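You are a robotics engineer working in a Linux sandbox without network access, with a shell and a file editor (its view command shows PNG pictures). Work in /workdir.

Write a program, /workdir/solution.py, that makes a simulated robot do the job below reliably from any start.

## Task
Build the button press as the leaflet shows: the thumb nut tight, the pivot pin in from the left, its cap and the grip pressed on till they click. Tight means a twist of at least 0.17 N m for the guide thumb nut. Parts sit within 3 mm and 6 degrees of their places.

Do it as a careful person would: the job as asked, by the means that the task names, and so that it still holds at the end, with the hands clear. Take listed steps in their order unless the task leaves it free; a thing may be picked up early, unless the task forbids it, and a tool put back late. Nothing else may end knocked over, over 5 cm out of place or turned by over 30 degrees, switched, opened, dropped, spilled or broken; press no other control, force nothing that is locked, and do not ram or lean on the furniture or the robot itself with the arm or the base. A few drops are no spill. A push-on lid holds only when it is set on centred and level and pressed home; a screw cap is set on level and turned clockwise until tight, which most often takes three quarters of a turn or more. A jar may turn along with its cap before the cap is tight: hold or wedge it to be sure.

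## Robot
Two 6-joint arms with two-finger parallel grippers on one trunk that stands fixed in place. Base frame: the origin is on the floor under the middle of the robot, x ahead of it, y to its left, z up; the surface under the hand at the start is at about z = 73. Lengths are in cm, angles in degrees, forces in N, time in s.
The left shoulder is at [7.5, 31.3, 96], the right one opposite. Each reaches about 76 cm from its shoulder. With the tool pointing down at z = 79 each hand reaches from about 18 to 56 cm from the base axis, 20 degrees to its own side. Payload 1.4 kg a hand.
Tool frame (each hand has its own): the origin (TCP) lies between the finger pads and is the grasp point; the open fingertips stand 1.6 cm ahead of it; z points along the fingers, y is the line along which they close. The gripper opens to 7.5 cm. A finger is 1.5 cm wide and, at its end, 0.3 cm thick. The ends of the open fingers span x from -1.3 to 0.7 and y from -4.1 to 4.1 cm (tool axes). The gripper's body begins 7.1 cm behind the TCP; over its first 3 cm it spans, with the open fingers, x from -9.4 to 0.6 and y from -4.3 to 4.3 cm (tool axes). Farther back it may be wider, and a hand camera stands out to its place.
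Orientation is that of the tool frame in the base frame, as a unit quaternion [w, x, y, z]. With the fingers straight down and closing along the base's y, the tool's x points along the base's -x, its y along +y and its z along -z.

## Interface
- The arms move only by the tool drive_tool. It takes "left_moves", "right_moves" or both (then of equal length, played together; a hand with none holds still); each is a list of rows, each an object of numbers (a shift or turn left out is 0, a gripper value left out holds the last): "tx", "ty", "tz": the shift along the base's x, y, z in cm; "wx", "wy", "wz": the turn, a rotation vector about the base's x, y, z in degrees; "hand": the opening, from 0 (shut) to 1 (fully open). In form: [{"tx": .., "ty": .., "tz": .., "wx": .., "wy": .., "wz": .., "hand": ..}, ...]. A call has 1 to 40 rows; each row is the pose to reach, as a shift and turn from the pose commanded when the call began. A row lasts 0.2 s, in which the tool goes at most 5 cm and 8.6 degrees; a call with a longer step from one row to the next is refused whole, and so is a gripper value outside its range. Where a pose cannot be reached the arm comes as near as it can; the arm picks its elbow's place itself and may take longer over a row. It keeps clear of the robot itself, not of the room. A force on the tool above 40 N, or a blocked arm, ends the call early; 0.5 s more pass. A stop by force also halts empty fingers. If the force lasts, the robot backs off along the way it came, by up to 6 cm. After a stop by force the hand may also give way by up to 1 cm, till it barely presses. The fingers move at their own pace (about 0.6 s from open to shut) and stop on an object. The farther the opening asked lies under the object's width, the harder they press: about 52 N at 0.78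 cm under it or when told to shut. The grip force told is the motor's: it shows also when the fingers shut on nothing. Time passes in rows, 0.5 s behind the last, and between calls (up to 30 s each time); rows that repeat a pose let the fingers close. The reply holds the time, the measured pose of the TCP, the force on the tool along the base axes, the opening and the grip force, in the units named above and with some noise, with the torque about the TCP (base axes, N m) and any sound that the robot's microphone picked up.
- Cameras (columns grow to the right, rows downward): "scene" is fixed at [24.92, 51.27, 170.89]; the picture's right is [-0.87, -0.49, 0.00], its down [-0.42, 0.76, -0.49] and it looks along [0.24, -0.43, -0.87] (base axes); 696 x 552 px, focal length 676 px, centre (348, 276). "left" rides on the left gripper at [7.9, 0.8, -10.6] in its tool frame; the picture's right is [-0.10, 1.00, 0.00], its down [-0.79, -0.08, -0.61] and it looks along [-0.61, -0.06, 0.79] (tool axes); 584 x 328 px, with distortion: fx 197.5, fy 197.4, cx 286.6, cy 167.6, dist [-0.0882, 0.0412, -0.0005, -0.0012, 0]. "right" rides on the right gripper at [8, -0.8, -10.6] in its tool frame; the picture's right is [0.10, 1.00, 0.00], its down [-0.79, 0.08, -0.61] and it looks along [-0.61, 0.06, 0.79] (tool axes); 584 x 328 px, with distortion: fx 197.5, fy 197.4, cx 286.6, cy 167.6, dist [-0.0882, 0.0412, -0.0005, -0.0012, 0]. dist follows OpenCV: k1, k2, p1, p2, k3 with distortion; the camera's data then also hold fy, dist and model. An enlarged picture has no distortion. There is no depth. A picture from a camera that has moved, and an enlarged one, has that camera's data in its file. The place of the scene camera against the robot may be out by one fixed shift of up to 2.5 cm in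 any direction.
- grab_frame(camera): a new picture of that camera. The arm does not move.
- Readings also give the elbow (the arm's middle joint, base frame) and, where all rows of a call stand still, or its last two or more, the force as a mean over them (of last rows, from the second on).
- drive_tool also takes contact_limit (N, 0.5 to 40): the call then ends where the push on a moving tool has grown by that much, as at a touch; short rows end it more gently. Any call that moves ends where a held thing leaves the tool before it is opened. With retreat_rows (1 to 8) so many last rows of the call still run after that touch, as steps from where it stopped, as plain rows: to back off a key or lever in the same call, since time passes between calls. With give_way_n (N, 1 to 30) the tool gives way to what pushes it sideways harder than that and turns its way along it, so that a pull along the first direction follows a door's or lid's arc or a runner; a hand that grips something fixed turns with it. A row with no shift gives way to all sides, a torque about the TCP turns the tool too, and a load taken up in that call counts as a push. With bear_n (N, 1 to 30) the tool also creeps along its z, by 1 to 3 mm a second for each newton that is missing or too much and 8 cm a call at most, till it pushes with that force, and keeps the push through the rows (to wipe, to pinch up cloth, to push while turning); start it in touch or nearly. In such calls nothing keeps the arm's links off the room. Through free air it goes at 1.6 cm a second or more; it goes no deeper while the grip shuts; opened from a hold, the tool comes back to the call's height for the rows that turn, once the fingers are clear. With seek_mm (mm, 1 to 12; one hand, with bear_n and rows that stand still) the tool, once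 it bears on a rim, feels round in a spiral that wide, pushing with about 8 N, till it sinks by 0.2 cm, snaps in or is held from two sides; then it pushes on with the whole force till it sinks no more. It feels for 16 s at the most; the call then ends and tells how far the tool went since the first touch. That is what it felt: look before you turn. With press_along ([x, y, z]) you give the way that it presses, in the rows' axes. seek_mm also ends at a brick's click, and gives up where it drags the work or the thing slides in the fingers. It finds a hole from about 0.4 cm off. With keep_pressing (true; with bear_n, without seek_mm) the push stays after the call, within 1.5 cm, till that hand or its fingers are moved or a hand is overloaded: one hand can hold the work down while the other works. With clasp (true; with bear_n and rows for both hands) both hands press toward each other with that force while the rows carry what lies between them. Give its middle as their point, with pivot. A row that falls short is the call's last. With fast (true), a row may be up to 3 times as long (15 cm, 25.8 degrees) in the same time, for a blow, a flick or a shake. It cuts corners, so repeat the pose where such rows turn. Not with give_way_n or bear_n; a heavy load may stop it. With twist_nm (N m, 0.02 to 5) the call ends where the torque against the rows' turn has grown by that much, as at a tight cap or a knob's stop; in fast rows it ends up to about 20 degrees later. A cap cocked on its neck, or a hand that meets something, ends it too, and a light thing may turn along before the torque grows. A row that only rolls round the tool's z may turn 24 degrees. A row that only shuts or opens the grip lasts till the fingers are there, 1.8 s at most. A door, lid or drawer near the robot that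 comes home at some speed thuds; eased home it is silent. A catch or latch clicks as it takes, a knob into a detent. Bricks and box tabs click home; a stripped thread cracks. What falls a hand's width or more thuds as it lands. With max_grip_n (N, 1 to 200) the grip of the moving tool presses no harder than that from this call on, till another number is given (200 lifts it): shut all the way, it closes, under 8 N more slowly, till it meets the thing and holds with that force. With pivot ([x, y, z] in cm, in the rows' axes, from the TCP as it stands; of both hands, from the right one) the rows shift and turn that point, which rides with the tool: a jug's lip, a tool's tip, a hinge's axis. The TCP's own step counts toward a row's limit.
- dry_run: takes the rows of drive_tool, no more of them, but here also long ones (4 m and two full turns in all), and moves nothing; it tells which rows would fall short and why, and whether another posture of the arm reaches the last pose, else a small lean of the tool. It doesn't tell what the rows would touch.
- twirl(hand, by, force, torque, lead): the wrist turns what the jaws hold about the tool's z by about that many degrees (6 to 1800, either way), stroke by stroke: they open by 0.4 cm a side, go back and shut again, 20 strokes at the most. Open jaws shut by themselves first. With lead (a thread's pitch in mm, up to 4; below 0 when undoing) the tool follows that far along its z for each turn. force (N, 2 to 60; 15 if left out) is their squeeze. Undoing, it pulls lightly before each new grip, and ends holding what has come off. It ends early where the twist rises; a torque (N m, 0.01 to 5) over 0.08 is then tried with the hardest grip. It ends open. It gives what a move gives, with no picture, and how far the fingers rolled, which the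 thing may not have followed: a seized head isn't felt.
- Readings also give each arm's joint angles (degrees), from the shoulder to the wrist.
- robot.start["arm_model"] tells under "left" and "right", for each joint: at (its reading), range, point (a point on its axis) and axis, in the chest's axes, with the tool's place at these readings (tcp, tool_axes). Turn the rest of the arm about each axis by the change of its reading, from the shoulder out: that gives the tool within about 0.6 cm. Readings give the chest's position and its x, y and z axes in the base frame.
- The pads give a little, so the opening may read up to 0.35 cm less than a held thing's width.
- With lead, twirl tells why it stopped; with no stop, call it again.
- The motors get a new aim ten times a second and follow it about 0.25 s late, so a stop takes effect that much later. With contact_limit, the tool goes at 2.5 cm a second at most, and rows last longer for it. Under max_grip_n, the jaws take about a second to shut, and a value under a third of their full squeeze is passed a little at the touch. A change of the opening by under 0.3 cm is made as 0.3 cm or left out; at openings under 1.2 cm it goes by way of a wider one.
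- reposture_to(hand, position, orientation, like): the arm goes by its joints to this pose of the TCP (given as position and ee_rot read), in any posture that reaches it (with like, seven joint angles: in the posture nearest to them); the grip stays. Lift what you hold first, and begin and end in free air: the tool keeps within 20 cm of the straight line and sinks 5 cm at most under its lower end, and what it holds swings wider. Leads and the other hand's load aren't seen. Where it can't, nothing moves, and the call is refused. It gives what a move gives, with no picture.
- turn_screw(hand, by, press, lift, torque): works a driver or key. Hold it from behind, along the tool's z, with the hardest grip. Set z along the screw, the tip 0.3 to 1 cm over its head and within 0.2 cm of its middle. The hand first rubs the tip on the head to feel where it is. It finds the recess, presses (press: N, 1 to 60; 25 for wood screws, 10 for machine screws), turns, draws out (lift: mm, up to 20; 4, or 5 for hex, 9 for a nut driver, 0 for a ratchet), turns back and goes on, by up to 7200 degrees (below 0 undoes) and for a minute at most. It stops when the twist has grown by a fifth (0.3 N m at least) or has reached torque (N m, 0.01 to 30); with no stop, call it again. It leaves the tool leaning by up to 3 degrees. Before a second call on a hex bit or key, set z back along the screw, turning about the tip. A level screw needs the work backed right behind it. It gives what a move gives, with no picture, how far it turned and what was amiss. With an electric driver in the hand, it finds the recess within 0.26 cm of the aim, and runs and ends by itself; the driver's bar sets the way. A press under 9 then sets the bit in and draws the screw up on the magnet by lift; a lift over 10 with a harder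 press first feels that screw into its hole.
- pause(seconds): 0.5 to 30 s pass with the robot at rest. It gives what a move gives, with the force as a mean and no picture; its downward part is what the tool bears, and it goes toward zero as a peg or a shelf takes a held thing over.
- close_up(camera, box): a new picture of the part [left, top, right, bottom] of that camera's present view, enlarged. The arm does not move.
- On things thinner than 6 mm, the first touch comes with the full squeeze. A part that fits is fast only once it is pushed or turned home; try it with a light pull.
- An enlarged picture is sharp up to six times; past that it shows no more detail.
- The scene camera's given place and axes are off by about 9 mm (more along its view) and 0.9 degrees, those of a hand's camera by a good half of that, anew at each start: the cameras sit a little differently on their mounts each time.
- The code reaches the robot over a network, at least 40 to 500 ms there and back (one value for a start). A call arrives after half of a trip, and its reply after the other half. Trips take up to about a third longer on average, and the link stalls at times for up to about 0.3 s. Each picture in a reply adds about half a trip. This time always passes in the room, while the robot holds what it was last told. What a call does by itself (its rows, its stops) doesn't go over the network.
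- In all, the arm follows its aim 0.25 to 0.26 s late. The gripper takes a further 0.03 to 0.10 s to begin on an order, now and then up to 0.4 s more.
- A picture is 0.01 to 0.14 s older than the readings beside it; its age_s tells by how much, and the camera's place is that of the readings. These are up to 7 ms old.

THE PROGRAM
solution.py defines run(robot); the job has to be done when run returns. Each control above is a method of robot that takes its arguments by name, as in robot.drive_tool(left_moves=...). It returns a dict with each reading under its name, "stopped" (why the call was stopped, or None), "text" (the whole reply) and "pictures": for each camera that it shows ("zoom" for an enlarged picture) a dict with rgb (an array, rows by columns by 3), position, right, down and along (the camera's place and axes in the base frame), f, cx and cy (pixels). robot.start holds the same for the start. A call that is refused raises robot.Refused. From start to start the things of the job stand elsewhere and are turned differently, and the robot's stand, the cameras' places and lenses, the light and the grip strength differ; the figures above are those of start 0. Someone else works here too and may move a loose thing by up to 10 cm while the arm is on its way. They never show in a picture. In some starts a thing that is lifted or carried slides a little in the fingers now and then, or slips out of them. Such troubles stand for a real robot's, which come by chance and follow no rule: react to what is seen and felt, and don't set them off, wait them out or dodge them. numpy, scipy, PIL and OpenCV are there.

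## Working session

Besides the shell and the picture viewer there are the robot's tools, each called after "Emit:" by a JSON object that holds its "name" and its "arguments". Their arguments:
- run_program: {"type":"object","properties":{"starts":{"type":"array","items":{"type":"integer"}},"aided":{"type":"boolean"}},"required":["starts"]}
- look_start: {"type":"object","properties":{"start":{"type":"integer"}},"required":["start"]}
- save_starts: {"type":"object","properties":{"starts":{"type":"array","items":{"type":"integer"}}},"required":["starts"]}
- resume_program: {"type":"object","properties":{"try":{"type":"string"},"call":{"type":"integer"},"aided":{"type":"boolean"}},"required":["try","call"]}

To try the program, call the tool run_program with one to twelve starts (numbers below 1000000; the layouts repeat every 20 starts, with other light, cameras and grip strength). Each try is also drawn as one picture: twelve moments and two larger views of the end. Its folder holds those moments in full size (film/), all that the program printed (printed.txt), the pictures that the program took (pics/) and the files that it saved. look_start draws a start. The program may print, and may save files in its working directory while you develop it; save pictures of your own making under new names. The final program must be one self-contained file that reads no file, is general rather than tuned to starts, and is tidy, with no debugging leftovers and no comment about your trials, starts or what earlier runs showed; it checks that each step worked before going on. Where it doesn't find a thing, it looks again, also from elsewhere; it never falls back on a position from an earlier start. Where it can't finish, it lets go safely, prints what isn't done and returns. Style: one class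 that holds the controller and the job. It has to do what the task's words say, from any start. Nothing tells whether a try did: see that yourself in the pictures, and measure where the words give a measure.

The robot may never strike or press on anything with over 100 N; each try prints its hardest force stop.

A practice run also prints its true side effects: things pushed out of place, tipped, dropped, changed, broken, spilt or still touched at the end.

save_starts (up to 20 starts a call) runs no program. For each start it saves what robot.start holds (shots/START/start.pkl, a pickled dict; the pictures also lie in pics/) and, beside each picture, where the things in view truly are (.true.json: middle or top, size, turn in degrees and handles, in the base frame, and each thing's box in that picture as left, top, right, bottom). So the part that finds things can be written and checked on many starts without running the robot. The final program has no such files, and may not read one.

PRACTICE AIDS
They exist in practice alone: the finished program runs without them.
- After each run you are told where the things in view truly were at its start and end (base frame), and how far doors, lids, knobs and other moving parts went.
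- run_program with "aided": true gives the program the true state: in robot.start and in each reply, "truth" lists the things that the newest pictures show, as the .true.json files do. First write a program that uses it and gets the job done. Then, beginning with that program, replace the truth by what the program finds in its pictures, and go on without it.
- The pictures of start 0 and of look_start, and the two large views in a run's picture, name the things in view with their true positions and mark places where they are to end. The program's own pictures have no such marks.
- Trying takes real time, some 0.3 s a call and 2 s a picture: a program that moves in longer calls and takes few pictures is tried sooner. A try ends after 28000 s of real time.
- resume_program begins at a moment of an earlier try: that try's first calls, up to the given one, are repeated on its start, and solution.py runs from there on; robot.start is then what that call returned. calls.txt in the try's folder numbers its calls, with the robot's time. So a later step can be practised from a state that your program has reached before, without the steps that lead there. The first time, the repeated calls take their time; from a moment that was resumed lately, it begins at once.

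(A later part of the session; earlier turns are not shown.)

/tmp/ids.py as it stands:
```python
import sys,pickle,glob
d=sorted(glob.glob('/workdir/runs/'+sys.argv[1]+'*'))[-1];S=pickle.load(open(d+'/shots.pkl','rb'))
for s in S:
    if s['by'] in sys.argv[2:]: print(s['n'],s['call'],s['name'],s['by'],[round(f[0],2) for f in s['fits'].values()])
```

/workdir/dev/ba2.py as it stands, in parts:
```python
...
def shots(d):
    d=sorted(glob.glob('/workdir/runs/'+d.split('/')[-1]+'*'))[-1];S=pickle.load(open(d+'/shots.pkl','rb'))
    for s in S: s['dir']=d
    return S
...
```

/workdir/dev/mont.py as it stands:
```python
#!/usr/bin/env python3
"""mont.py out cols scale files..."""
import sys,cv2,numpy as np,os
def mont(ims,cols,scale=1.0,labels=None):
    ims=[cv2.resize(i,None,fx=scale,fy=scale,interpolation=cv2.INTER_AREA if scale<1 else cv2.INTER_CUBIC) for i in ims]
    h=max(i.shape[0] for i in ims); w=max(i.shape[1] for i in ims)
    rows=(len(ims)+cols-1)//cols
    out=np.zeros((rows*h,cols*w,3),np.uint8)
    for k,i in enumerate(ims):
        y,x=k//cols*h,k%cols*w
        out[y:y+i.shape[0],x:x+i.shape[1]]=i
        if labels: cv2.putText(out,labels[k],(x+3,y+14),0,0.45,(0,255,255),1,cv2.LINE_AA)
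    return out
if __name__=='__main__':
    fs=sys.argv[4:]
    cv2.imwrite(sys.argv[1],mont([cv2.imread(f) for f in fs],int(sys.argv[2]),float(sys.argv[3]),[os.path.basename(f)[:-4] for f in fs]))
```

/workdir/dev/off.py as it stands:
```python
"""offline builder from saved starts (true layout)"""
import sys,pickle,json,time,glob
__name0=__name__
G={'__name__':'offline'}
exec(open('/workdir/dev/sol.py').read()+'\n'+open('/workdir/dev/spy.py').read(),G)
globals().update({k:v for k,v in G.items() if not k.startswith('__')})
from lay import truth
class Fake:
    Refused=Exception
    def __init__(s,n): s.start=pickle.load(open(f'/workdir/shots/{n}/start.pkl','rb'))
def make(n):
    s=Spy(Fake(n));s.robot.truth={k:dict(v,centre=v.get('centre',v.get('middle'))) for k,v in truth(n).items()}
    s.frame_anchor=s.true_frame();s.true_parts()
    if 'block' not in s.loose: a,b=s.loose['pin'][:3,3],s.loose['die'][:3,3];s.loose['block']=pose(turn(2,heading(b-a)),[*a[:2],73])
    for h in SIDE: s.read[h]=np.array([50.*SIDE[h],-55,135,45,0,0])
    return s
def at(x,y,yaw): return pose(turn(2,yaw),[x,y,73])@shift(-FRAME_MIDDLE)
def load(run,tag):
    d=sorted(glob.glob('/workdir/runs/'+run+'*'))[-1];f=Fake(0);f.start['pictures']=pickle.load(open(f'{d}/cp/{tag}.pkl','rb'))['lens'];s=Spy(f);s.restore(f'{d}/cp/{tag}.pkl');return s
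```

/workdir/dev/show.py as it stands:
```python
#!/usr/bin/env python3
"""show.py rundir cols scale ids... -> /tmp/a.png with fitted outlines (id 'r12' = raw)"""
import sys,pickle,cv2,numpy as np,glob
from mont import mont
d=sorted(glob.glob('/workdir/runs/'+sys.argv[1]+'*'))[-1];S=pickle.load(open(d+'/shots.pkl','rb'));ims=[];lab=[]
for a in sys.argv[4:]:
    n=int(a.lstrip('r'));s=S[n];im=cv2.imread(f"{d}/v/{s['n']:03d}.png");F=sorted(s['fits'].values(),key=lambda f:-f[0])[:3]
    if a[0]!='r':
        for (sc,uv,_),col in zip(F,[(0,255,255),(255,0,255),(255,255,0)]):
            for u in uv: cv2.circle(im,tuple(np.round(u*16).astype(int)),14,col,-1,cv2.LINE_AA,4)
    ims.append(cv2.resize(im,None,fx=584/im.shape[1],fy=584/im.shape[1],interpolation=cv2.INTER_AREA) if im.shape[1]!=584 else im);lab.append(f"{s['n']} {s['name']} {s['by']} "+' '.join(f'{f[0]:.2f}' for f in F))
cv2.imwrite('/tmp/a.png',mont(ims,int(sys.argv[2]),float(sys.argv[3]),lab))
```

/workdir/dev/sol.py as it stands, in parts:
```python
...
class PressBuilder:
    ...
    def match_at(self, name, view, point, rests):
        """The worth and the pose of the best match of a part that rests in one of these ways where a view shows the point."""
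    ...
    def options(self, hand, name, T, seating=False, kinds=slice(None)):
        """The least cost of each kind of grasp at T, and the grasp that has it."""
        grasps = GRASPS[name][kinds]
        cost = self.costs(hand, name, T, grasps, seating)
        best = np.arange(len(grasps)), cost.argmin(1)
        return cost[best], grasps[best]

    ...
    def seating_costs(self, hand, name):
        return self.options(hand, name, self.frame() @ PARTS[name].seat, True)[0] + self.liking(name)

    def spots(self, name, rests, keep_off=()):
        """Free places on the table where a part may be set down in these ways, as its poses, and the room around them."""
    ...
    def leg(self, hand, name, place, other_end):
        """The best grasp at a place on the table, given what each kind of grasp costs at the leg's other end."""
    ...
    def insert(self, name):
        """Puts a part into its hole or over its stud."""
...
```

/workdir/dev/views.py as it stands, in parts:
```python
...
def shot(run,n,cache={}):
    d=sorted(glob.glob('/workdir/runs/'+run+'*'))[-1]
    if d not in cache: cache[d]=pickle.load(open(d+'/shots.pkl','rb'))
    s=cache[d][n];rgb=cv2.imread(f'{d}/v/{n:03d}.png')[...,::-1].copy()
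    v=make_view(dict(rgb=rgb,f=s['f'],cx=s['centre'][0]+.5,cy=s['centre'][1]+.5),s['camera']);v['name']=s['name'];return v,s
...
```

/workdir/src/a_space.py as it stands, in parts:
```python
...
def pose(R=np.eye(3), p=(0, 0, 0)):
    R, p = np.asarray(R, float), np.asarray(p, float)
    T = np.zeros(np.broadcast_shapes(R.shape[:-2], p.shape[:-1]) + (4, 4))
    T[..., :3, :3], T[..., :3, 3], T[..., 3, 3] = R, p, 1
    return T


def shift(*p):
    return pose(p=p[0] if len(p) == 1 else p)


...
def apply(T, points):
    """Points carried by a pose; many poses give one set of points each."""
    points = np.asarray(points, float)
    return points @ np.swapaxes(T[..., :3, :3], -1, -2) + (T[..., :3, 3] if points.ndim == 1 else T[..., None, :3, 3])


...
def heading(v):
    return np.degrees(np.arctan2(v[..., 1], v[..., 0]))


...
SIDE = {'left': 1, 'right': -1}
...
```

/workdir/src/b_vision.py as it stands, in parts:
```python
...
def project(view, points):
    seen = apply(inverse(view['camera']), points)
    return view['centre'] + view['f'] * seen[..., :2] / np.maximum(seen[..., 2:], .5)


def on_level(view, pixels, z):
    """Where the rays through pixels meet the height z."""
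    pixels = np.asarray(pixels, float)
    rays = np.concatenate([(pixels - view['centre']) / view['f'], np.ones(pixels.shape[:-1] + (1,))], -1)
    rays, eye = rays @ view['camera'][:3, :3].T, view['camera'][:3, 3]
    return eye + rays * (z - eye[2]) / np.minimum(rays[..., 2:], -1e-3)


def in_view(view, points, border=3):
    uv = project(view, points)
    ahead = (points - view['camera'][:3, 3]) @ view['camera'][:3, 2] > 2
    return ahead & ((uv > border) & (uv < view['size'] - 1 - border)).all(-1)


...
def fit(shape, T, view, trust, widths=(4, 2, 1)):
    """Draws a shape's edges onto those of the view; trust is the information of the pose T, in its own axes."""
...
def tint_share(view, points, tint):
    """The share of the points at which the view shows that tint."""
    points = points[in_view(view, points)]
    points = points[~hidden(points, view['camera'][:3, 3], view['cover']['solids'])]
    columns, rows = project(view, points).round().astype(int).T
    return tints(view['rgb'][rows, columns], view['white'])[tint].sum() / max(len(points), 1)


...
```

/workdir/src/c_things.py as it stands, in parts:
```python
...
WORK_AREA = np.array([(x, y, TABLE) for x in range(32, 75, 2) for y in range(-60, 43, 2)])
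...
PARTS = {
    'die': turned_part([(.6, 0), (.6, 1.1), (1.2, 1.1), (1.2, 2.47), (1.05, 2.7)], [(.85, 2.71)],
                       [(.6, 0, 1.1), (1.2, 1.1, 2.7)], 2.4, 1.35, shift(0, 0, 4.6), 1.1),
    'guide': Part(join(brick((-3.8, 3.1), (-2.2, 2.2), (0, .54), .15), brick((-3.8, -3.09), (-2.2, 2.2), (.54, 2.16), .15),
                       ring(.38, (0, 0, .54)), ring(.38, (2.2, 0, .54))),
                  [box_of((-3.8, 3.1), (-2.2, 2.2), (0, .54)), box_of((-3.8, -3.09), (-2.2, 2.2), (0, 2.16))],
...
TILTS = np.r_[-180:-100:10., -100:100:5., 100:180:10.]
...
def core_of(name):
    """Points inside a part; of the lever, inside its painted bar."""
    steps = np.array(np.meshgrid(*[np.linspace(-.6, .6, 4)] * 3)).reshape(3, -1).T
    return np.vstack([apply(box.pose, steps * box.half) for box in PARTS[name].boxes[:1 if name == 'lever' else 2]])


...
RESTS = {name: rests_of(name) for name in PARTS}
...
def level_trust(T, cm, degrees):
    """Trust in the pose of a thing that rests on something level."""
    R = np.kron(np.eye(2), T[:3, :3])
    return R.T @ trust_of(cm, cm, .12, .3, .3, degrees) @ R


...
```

```bash
cd /workdir/dev; export OMP_NUM_THREADS=1 OPENBLAS_NUM_THREADS=1; cat > /tmp/t3.py <<'EOF'
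import sys,glob,os;sys.path.insert(0,'/workdir/dev')
from off import *
s=load('045_start73','die');name='guide'
print({k:v[:2,3].round() for k,v in s.loose.items()},heading(s.loose[name][:3,0]))
takes={h:s.options(h,name,s.loose[name]) for h in SIDE};seats={h:s.seating_costs(h,name) for h in SIDE}
K=np.c_[np.repeat(TILTS,2),np.tile([0,180],len(TILTS))]
for h in SIDE: print(h,'take',K[np.isfinite(takes[h][0])].tolist(),'seat',K[np.isfinite(seats[h])].tolist())
places,free=s.spots(name,RESTS[name][:1]);print(len(places),np.unique(places[:,:2,3].round(-0)//3*3,axis=0).shape)
t=time.time()
A=np.array([s.leg('right',name,p,seats['right'])[0] for p in places]);B=np.array([s.leg('left',name,p,takes['left'][0])[0] for p in places])
C=np.array([s.options('right',name,p)[0].min() for p in places]);D=np.array([s.options('left',name,p)[0].min() for p in places])
print(time.time()-t,np.isfinite(A).sum(),np.isfinite(B).sum(),np.isfinite(A+B).sum(),np.isfinite(C+B).sum(),np.isfinite(C+D).sum(),np.isfinite(A+D).sum())
for p in places[np.isfinite(C+D)][:30]: print(p[:2,3].round(),round(heading(p[:3,0])),end=';')
EOF
python /tmp/t3.py; cd ..;  grep "TROUBLE\|DONE\|END\|  ! \|survey\|plan\|take \|refute\|forget\|lay_down\|inspect" runs/045_start73/log.txt | grep -v twist | cut -c1-150 | tail -n +45 | uniq | head -60; grep "inspect\|refute" runs/045_start67/log.txt | head -20;  python /tmp/ids.py 045_start67 inspect_loose | head
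```

```text
{'block': array([49., 14.]), 'pin': array([49., 14.]), 'nut': array([ 29., -38.]), 'ram': array([42., 29.]), 'bush': array([34., 34.]), 'spring': array([36., 28.]), 'lever': array([ 47., -50.]), 'grip': array([41.,  5.]), 'guide': array([52., 34.]), 'cap': array([ 36., -43.])} -80.66644021905726
left take [[-40.0, 0.0], [-40.0, 180.0], [-35.0, 0.0], [-35.0, 180.0], [-30.0, 0.0], [-30.0, 180.0], [-25.0, 0.0], [-25.0, 180.0], [-20.0, 0.0], [-20.0, 180.0], [-15.0, 0.0], [-15.0, 180.0], [-10.0, 0.0], [-10.0, 180.0], [-5.0, 0.0], [-5.0, 180.0], [0.0, 0.0], [0.0, 180.0], [5.0, 0.0], [5.0, 180.0], [10.0, 0.0], [10.0, 180.0], [15.0, 0.0], [15.0, 180.0], [20.0, 0.0], [20.0, 180.0], [25.0, 0.0], [25.0, 180.0], [30.0, 0.0], [30.0, 180.0], [35.0, 0.0], [35.0, 180.0], [40.0, 0.0], [40.0, 180.0], [45.0, 0.0], [45.0, 180.0]] seat []
right take [] seat [[-45.0, 0.0], [-40.0, 0.0], [-35.0, 0.0], [-30.0, 0.0], [-25.0, 0.0], [-20.0, 0.0], [-15.0, 0.0], [-10.0, 0.0], [-5.0, 0.0], [0.0, 0.0], [50.0, 180.0], [55.0, 180.0], [60.0, 180.0], [65.0, 180.0], [70.0, 180.0]]
556 (84, 2)
8.379309177398682 149 100 0 2 3 1
[ 36. -31.] -81;[36. 20.] -81;[36. 20.] 99;[#451 t=842 real=1065 cpu=234] plan guide left 0 [54.06 28.65]
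[#464 t=863 real=1077 cpu=235] take left guide True gap 4.37 [19. 55. 76. 49. -0. 81.]
[#470 t=874 real=1086 cpu=236] plan guide left 0 [48.06 37.65]
[#483 t=890 real=1095 cpu=237] take left guide True gap 4.37 [ 8. 58. 70. 53. -0. 91.]
[#489 t=901 real=1103 cpu=238] plan guide left 0 [51.06 37.65]
[#501 t=915 real=1112 cpu=239] take left guide True gap 4.37 [21. 50. 84. 47.  0. 78.]
[#507 t=925 real=1121 cpu=240] plan guide left 0 [50.94 35.35]
[#519 t=940 real=1129 cpu=241] take left guide True gap 4.37 [20. 56. 73. 52. -0. 79.]
[#525 t=956 real=1143 cpu=242] TROUBLE guide the guide could not be taken
[#535 t=964 real=1156 cpu=245] survey 9 pics; sought [] errors {'ram': 2.0, 'bush': 1.9, 'spring': 1.8, 'guide': 1.6} frame [ 47.13 -10.08 -80.79] ([4
[#535 t=964 real=1157 cpu=246] plan guide left 0 [50.94 38.35]
[#548 t=989 real=1168 cpu=247] take left guide True gap 4.37 [ 8. 53. 79. 49.  1. 90.]
[#554 t=1000 real=1177 cpu=248] plan guide left 0 [51.06 37.65]
[#566 t=1014 real=1185 cpu=249] take left guide True gap 4.37 [12. 55. 74. 52.  0. 87.]
[#572 t=1030 real=1200 cpu=250] plan guide left 0 [51.06 31.65]
[#585 t=1051 real=1211 cpu=251] take left guide True gap 4.37 [20. 55. 74. 51. -0. 79.]
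[#591 t=1061 real=1220 cpu=252] plan guide left 0 [48.06 37.65]
[#601 t=1073 real=1227 cpu=252] take left guide True gap 4.37 [13. 52. 80. 48. -1. 86.]
[#607 t=1083 real=1235 cpu=253] plan guide left 10 [47.94 38.35]
[#622 t=1106 real=1247 cpu=254] take left guide True gap 4.37 [ 13.  48.  87.  48.  -9. -95.]
   ! #623 drive_tool stopped in row 17 (left hand): the held thing left the tool; the commanded pose is now the measured one ['heard: thud', 'stopped 
[#623 t=1111 real=1251 cpu=254] forget ['guide'] None
[#623 t=1111 real=1251 cpu=254] set_down TROUBLE the guide slipped out of the left hand
[#623 t=1111 real=1251 cpu=254] TROUBLE guide the guide slipped out of the left hand
[#658 t=1241 real=1515 cpu=363] refute ['guide'] None
[#658 t=1241 real=1515 cpu=363] inspect_loose ['guide'] None
[#673 t=1299 real=1626 cpu=408] inspect_loose ['guide'] None
[#673 t=1299 real=1626 cpu=408] survey 45 pics; sought ['guide'] errors {'ram': 2.0, 'bush': 1.9, 'spring': 1.8, 'guide': 60.7} frame [ 47.13 -10.07 -
[#673 t=1299 real=1628 cpu=409] refute ['guide'] None
[#673 t=1299 real=1628 cpu=409] CHECKPOINT fail_plan_673 call 673
[#673 t=1299 real=1628 cpu=409] TROUBLE guide there is no way to take the guide
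[#673 t=1299 real=1628 cpu=409] recover [Trouble('there is no way to take the guide')] None
[#708 t=1443 real=1879 cpu=525] inspect_loose ['guide'] None
[#708 t=1443 real=1879 cpu=525] survey 33 pics; sought ['guide'] errors {'ram': 2.0, 'bush': 1.9, 'spring': 1.8, 'guide': 67.1} frame [ 47.13 -10.06 -
[#708 t=1443 real=1882 cpu=526] refute ['guide'] None
[#708 t=1443 real=1882 cpu=526] CHECKPOINT fail_plan_708 call 708
[#708 t=1443 real=1882 cpu=526] TROUBLE guide there is no way to take the guide
[#708 t=1443 real=1882 cpu=526] recover [Trouble('there is no way to take the guide')] None
[#743 t=1591 real=2108 cpu=644] refute ['guide'] None
[#743 t=1591 real=2108 cpu=644] inspect_loose ['guide'] None
[#748 t=1612 real=2126 cpu=651] inspect_loose ['guide'] None
[#748 t=1612 real=2126 cpu=651] survey 36 pics; sought ['guide'] errors {'ram': 2.0, 'bush': 1.9, 'spring': 1.8, 'guide': 2.2} frame [ 47.13 -10.06 -8
[#748 t=1612 real=2127 cpu=651] plan guide left 0 [51.06 37.65]
[#759 t=1631 real=2137 cpu=652] take left guide True gap 4.37 [ 35.  38. 106.  37.  -0.  18.]
[#765 t=1646 real=2151 cpu=653] plan guide left 0 [50.94 38.35]
[#777 t=1660 real=2159 cpu=654] take left guide True gap 4.37 [  8.  54.  77.  50.   0. -88.]
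[#783 t=1676 real=2171 cpu=655] plan guide left 5 [42.06 37.65]
[#793 t=1688 real=2179 cpu=656] take left guide True gap 4.37 [10. 54. 76. 52.  6. 89.]
   ! #794 drive_tool stopped in row 9 (left hand): the held thing left the tool; the commanded pose is now the measured one ['stopped in row 9 (left h
[#794 t=1692 real=2182 cpu=656] forget ['guide'] None
[#794 t=1692 real=2182 cpu=656] set_down TROUBLE the guide slipped out of the left hand
[#794 t=1692 real=2182 cpu=656] TROUBLE guide the guide slipped out of the left hand
[#807 t=1713 real=2207 cpu=667] inspect_loose ['guide'] None
[#807 t=1713 real=2207 cpu=667] survey 11 pics; sought ['guide'] errors {'ram': 2.0, 'bush': 1.9, 'spring': 1.8, 'guide': 2.0} frame [ 47.13 -10.05 -8
[#807 t=1713 real=2209 cpu=669] refute ['guide'] None
[#807 t=1713 real=2209 cpu=669] CHECKPOINT fail_plan_807 call 807
[#807 t=1713 real=2209 cpu=669] TROUBLE guide there is no way to take the guide
[#808 t=1724 real=2213 cpu=669] END
[#63 t=124 real=264 cpu=54] refute ['spring'] None
[#63 t=124 real=264 cpu=54] inspect_loose ['spring'] None
46 63 left inspect_loose [0.24]
```

```bash
cd /workdir/dev; export OMP_NUM_THREADS=1 OPENBLAS_NUM_THREADS=1; cat /tmp/ids.py; python /tmp/ids.py 045_start69 inspect_loose; python /tmp/ids.py 045_start73 inspect_loose; python /tmp/ids.py 045_start67 overviews identify inspect_loose | head -70 | tr '\n' ';'
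```

```text
import sys,pickle,glob
d=sorted(glob.glob('/workdir/runs/'+sys.argv[1]+'*'))[-1];S=pickle.load(open(d+'/shots.pkl','rb'))
for s in S:
    if s['by'] in sys.argv[2:]: print(s['n'],s['call'],s['name'],s['by'],[round(f[0],2) for f in s['fits'].values()])
62 78 left inspect_loose [0.47]
92 112 right inspect_loose [0.75]
196 296 left inspect_loose [0.16]
212 314 left inspect_loose [0.38]
218 322 right inspect_loose [0.69]
254 361 left inspect_loose [0.16]
276 385 left inspect_loose [0.36]
365 481 left inspect_loose [0.46]
391 509 left inspect_loose [0.62]
416 536 left inspect_loose [0.85]
470 594 left inspect_loose [0.29]
495 621 left inspect_loose [0.52]
531 660 left inspect_loose [0.16]
552 684 right inspect_loose [0.63]
588 723 left inspect_loose [0.18]
612 749 left inspect_loose [0.4]
648 789 right inspect_loose [0.29]
697 841 left inspect_loose [0.41]
752 901 left inspect_loose [0.67]
788 939 left inspect_loose [0.17]
811 964 left inspect_loose [0.25]
822 978 right inspect_loose [0.63]
59 76 left inspect_loose [0.55]
60 78 left inspect_loose [0.73]
61 80 left inspect_loose [0.66]
240 429 left inspect_loose [0.89]
243 434 left inspect_loose [0.59]
324 658 left inspect_loose [0.92]
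336 673 left inspect_loose [0.53]
369 708 left inspect_loose [0.65]
402 743 left inspect_loose [0.88]
405 748 left inspect_loose [0.58]
427 807 left inspect_loose [0.58]
0 3 scene overviews [0.59];18 33 scene overviews [];19 34 scene identify [0.78];20 35 scene identify [0.3, 0.62];21 36 scene identify [0.85, 0.42];22 37 scene identify [0.16, 0.19];23 38 scene identify [0.14, 0.34, 0.7, 0.4, 0.38, 0.38, 0.25];24 39 scene identify [0.07, 0.71, 0.31, 0.34, 0.32, 0.35, 0.27];25 40 scene identify [0.12, 0.58, 0.32, 0.66, 0.22];26 41 scene identify [0.19, 0.42, 0.18, 0.69, 0.4];27 42 scene identify [0.17, 0.24, 0.24, 0.35, 0.66];28 43 scene identify [0.23, 0.33, 0.2, 0.64, 0.28, 0.27];29 44 scene identify [0.65, 0.16, 0.2, 0.2, 0.4];30 45 scene identify [0.11, 0.14, 0.69, 0.19, 0.18];31 46 scene identify [0.36, 0.14, 0.13, 0.15, 0.23];32 47 scene identify [0.35, 0.09, 0.15, 0.07, 0.24];33 48 scene identify [0.31, 0.12, 0.08, 0.18, 0.16];34 49 scene identify [0.4, 0.11, 0.12, 0.0, 0.26, 0.04, 0.9];35 50 scene identify [0.29, 0.03, 0.05, 0.06, 0.26, 0.05, 0.9];36 51 scene identify [0.37, 0.12, 0.19];37 52 scene identify [0.27, 0.11, 0.08, 0.12, 0.16];38 53 scene identify [0.55, 0.22, 0.18, 0.2, 0.2, 0.27, 0.4];39 54 scene identify [0.31, 0.19, 0.18, 0.17, 0.21, 0.2, 0.5];40 55 scene identify [0.38, 0.18, 0.18, 0.18, 0.18, 0.28, 0.27, 0.47];41 56 scene identify [0.28, 0.26, 0.22, 0.22, 0.21, 0.29, 0.28];42 57 scene identify [0.37, 0.29, 0.22, 0.21, 0.2, 0.25, 0.41];43 58 scene identify [0.35, 0.22, 0.17, 0.2, 0.19, 0.22, 0.49];44 59 scene identify [0.47, 0.21, 0.14, 0.2, 0.2, 0.22, 0.35];45 60 scene identify [0.29, 0.23, 0.15, 0.17, 0.17, 0.2, 0.41];46 63 left inspect_loose [0.24];47 66 right overviews [];48 67 right identify [0.09];49 69 right overviews [];50 70 right identify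 [0.14];51 71 right identify [0.13];52 72 right identify [0.18];53 73 right identify [0.14];54 75 left overviews [];55 76 left identify [0.18];56 77 left identify [0.18];57 78 left identify [0.39];58 79 left identify [0.34];59 81 right overviews [];60 82 right identify [0.12];61 83 right identify [0.16];62 84 right identify [0.64];63 85 right identify [0.18];64 86 right identify [0.14];65 87 right identify [0.15];66 88 right identify [0.16];67 89 right identify [0.21];68 91 left overviews [];69 92 left identify [0.28];70 93 left identify [0.15];71 94 left identify [0.17];72 95 left identify [0.17];73 96 left identify [0.23];74 97 left identify [0.19];75 99 right overviews [];76 100 right identify [0.29];77 101 right identify [0.06];78 103 left overviews [];79 104 left identify [0.22];80 105 left identify [0.21];81 106 left identify [0.22];82 107 left identify [0.2];83 108 left identify [0.15];84 109 left identify [0.28];85 110 left identify [0.23];86 111 left identify [0.17];Traceback (most recent call last):
  File "/tmp/ids.py", line 4, in <module>
    if s['by'] in sys.argv[2:]: print(s['n'],s['call'],s['name'],s['by'],[round(f[0],2) for f in s['fits'].values()])
                                ~~~~~^^^^^^^^^^^^^^^^^^^^^^^^^^^^^^^^^^^^^^^^^^^^^^^^^^^^^^^^^^^^^^^^^^^^^^^^^^^^^^^^
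BrokenPipeError: [Errno 32] Broken pipe
```

```bash
cd /workdir/dev; export OMP_NUM_THREADS=1 OPENBLAS_NUM_THREADS=1; python show.py 045_start67 3 .9 r18 38 44 46 r59 62; cp /tmp/a.png /tmp/b.png;  python show.py 045_start69 3 .7 62 365 391 416 495 752; cp /tmp/a.png /tmp/c.png; python show.py 045_start73 3 .7 240 243 324 336 369 427
```

```text
(no output)
```

View /tmp/b.png

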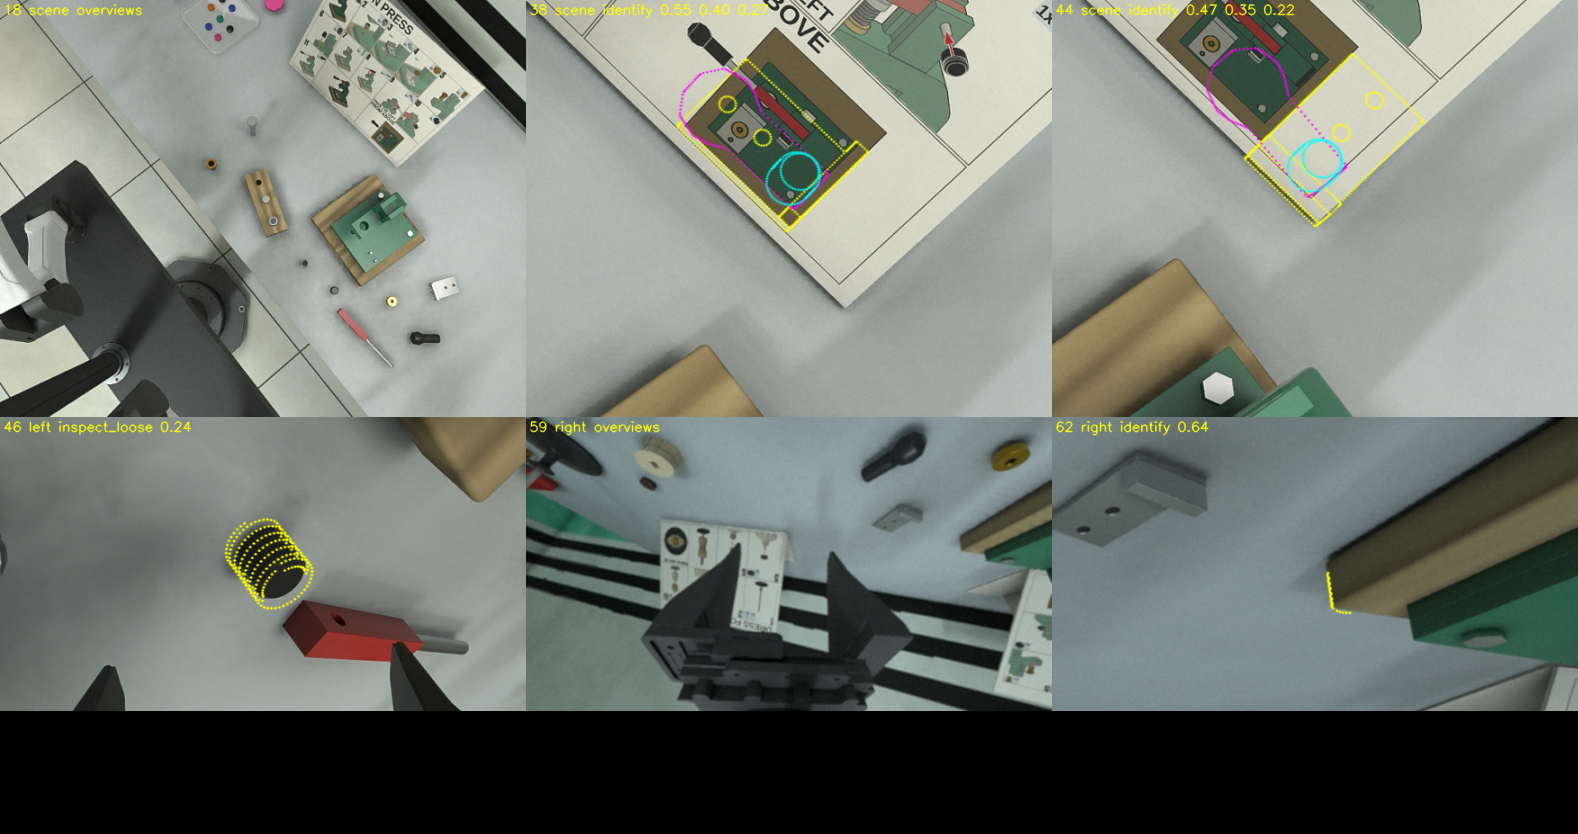

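View /tmp/c.png

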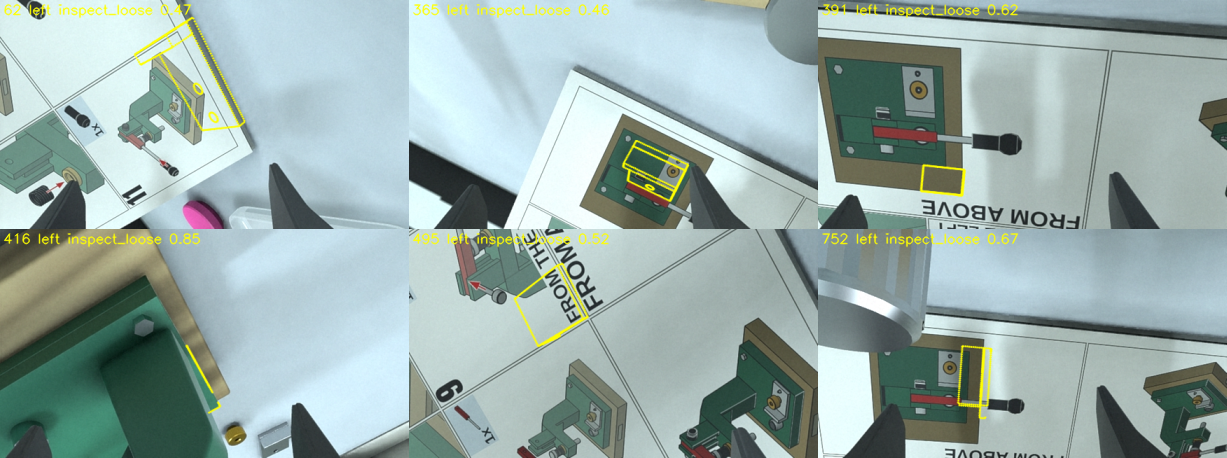

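View /tmp/a.png

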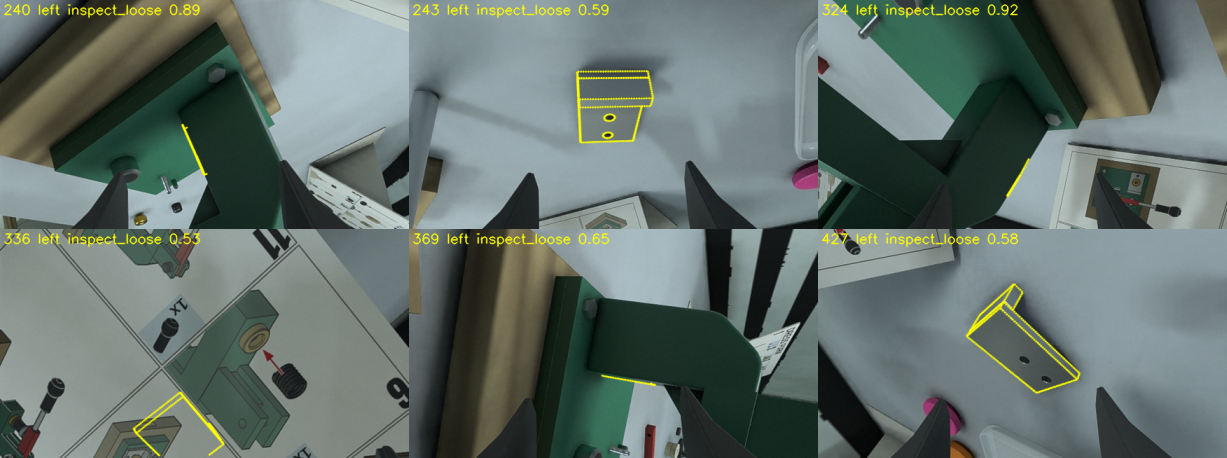

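```bash
cd /workdir/dev; export OMP_NUM_THREADS=1 OPENBLAS_NUM_THREADS=1; cat views.py; cat > /tmp/t4.py <<'EOF'
import sys,glob,os;sys.path.insert(0,'/workdir/dev')
from off import *
from views import shot
s=load('045_start69','ready');s.loose={}
S=pickle.load(open('/workdir/runs/045_start67/shots.pkl','rb'))
print([(round(b.pose[0,3]-b.half[0]),round(b.pose[1,3])) for b in s.fixtures], load('045_start69','ready').loose['guide'][:3,3])
s.frame_anchor=S[30]['frame'];s.state[:]=0
w=shot('045_start67',18);table=WORK_AREA[in_view(w,WORK_AREA)];white=np.median(w['rgb'][tuple(project(w,table).astype(int).T[::-1])],0)
for n in range(23,33):
    v=dict(shot('045_start67',n),white=white,name='scene');p=on_level(v,v['size']/2,74.)
    out=[]
    for name in ('cap','spring'):
        wo,T=s.match_at(name,v,p,shift(0,0,73)@RESTS[name][:1]);m=fit(PARTS[name].shape,T,v,level_trust(T,1,.01))
        out.append((name,round(wo,2),round(m.score,2),round(tint_share(v,apply(T,core_of(name)),'black'),2)))
    print(n,p.round(),out)
EOF
python /tmp/t4.py; python show.py 045_start67 3 .8 r27 r28 r29 r30 r31 r32
```

```text
from off import *
def shot(run,n,cache={}):
    d=sorted(glob.glob('/workdir/runs/'+run+'*'))[-1]
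    if d not in cache: cache[d]=pickle.load(open(d+'/shots.pkl','rb'))
    s=cache[d][n];rgb=cv2.imread(f'{d}/v/{n:03d}.png')[...,::-1].copy()
    v=make_view(dict(rgb=rgb,f=s['f'],cx=s['centre'][0]+.5,cy=s['centre'][1]+.5),s['camera']);v['name']=s['name'];return v,s
def draw(v,shape,T,text=''):
    im=np.ascontiguousarray(v['rgb'][...,::-1]);im=np.uint8(255*(im/255.)**.75)
    for u in project(v,apply(T,outline(shape,T,v)[:,:3])): cv2.circle(im,tuple(np.round(u*16).astype(int)),12,(0,255,255),-1,cv2.LINE_AA,4)
    cv2.putText(im,text,(4,20),0,.6,(0,0,255),2);return im
[(70, -82), (70, -76), (71, -70), (71, -64), (71, -58), (71, -52), (57, -46), (57, -40), (90, -10), (82, -4), (64, 2), (64, 8), (65, 14), (65, 20), (69, 26), (69, 32), (76, 38), (84, 44)] [68.51 38.23 72.72]Traceback (most recent call last):
  File "/tmp/t4.py", line 8, in <module>
    w=shot('045_start67',18);table=WORK_AREA[in_view(w,WORK_AREA)];white=np.median(w['rgb'][tuple(project(w,table).astype(int).T[::-1])],0)
                                             ~~~~~~~^^^^^^^^^^^^^
  File "<string>", line 420, in in_view
  File "<string>", line 407, in project
TypeError: tuple indices must be integers or slices, not str
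```

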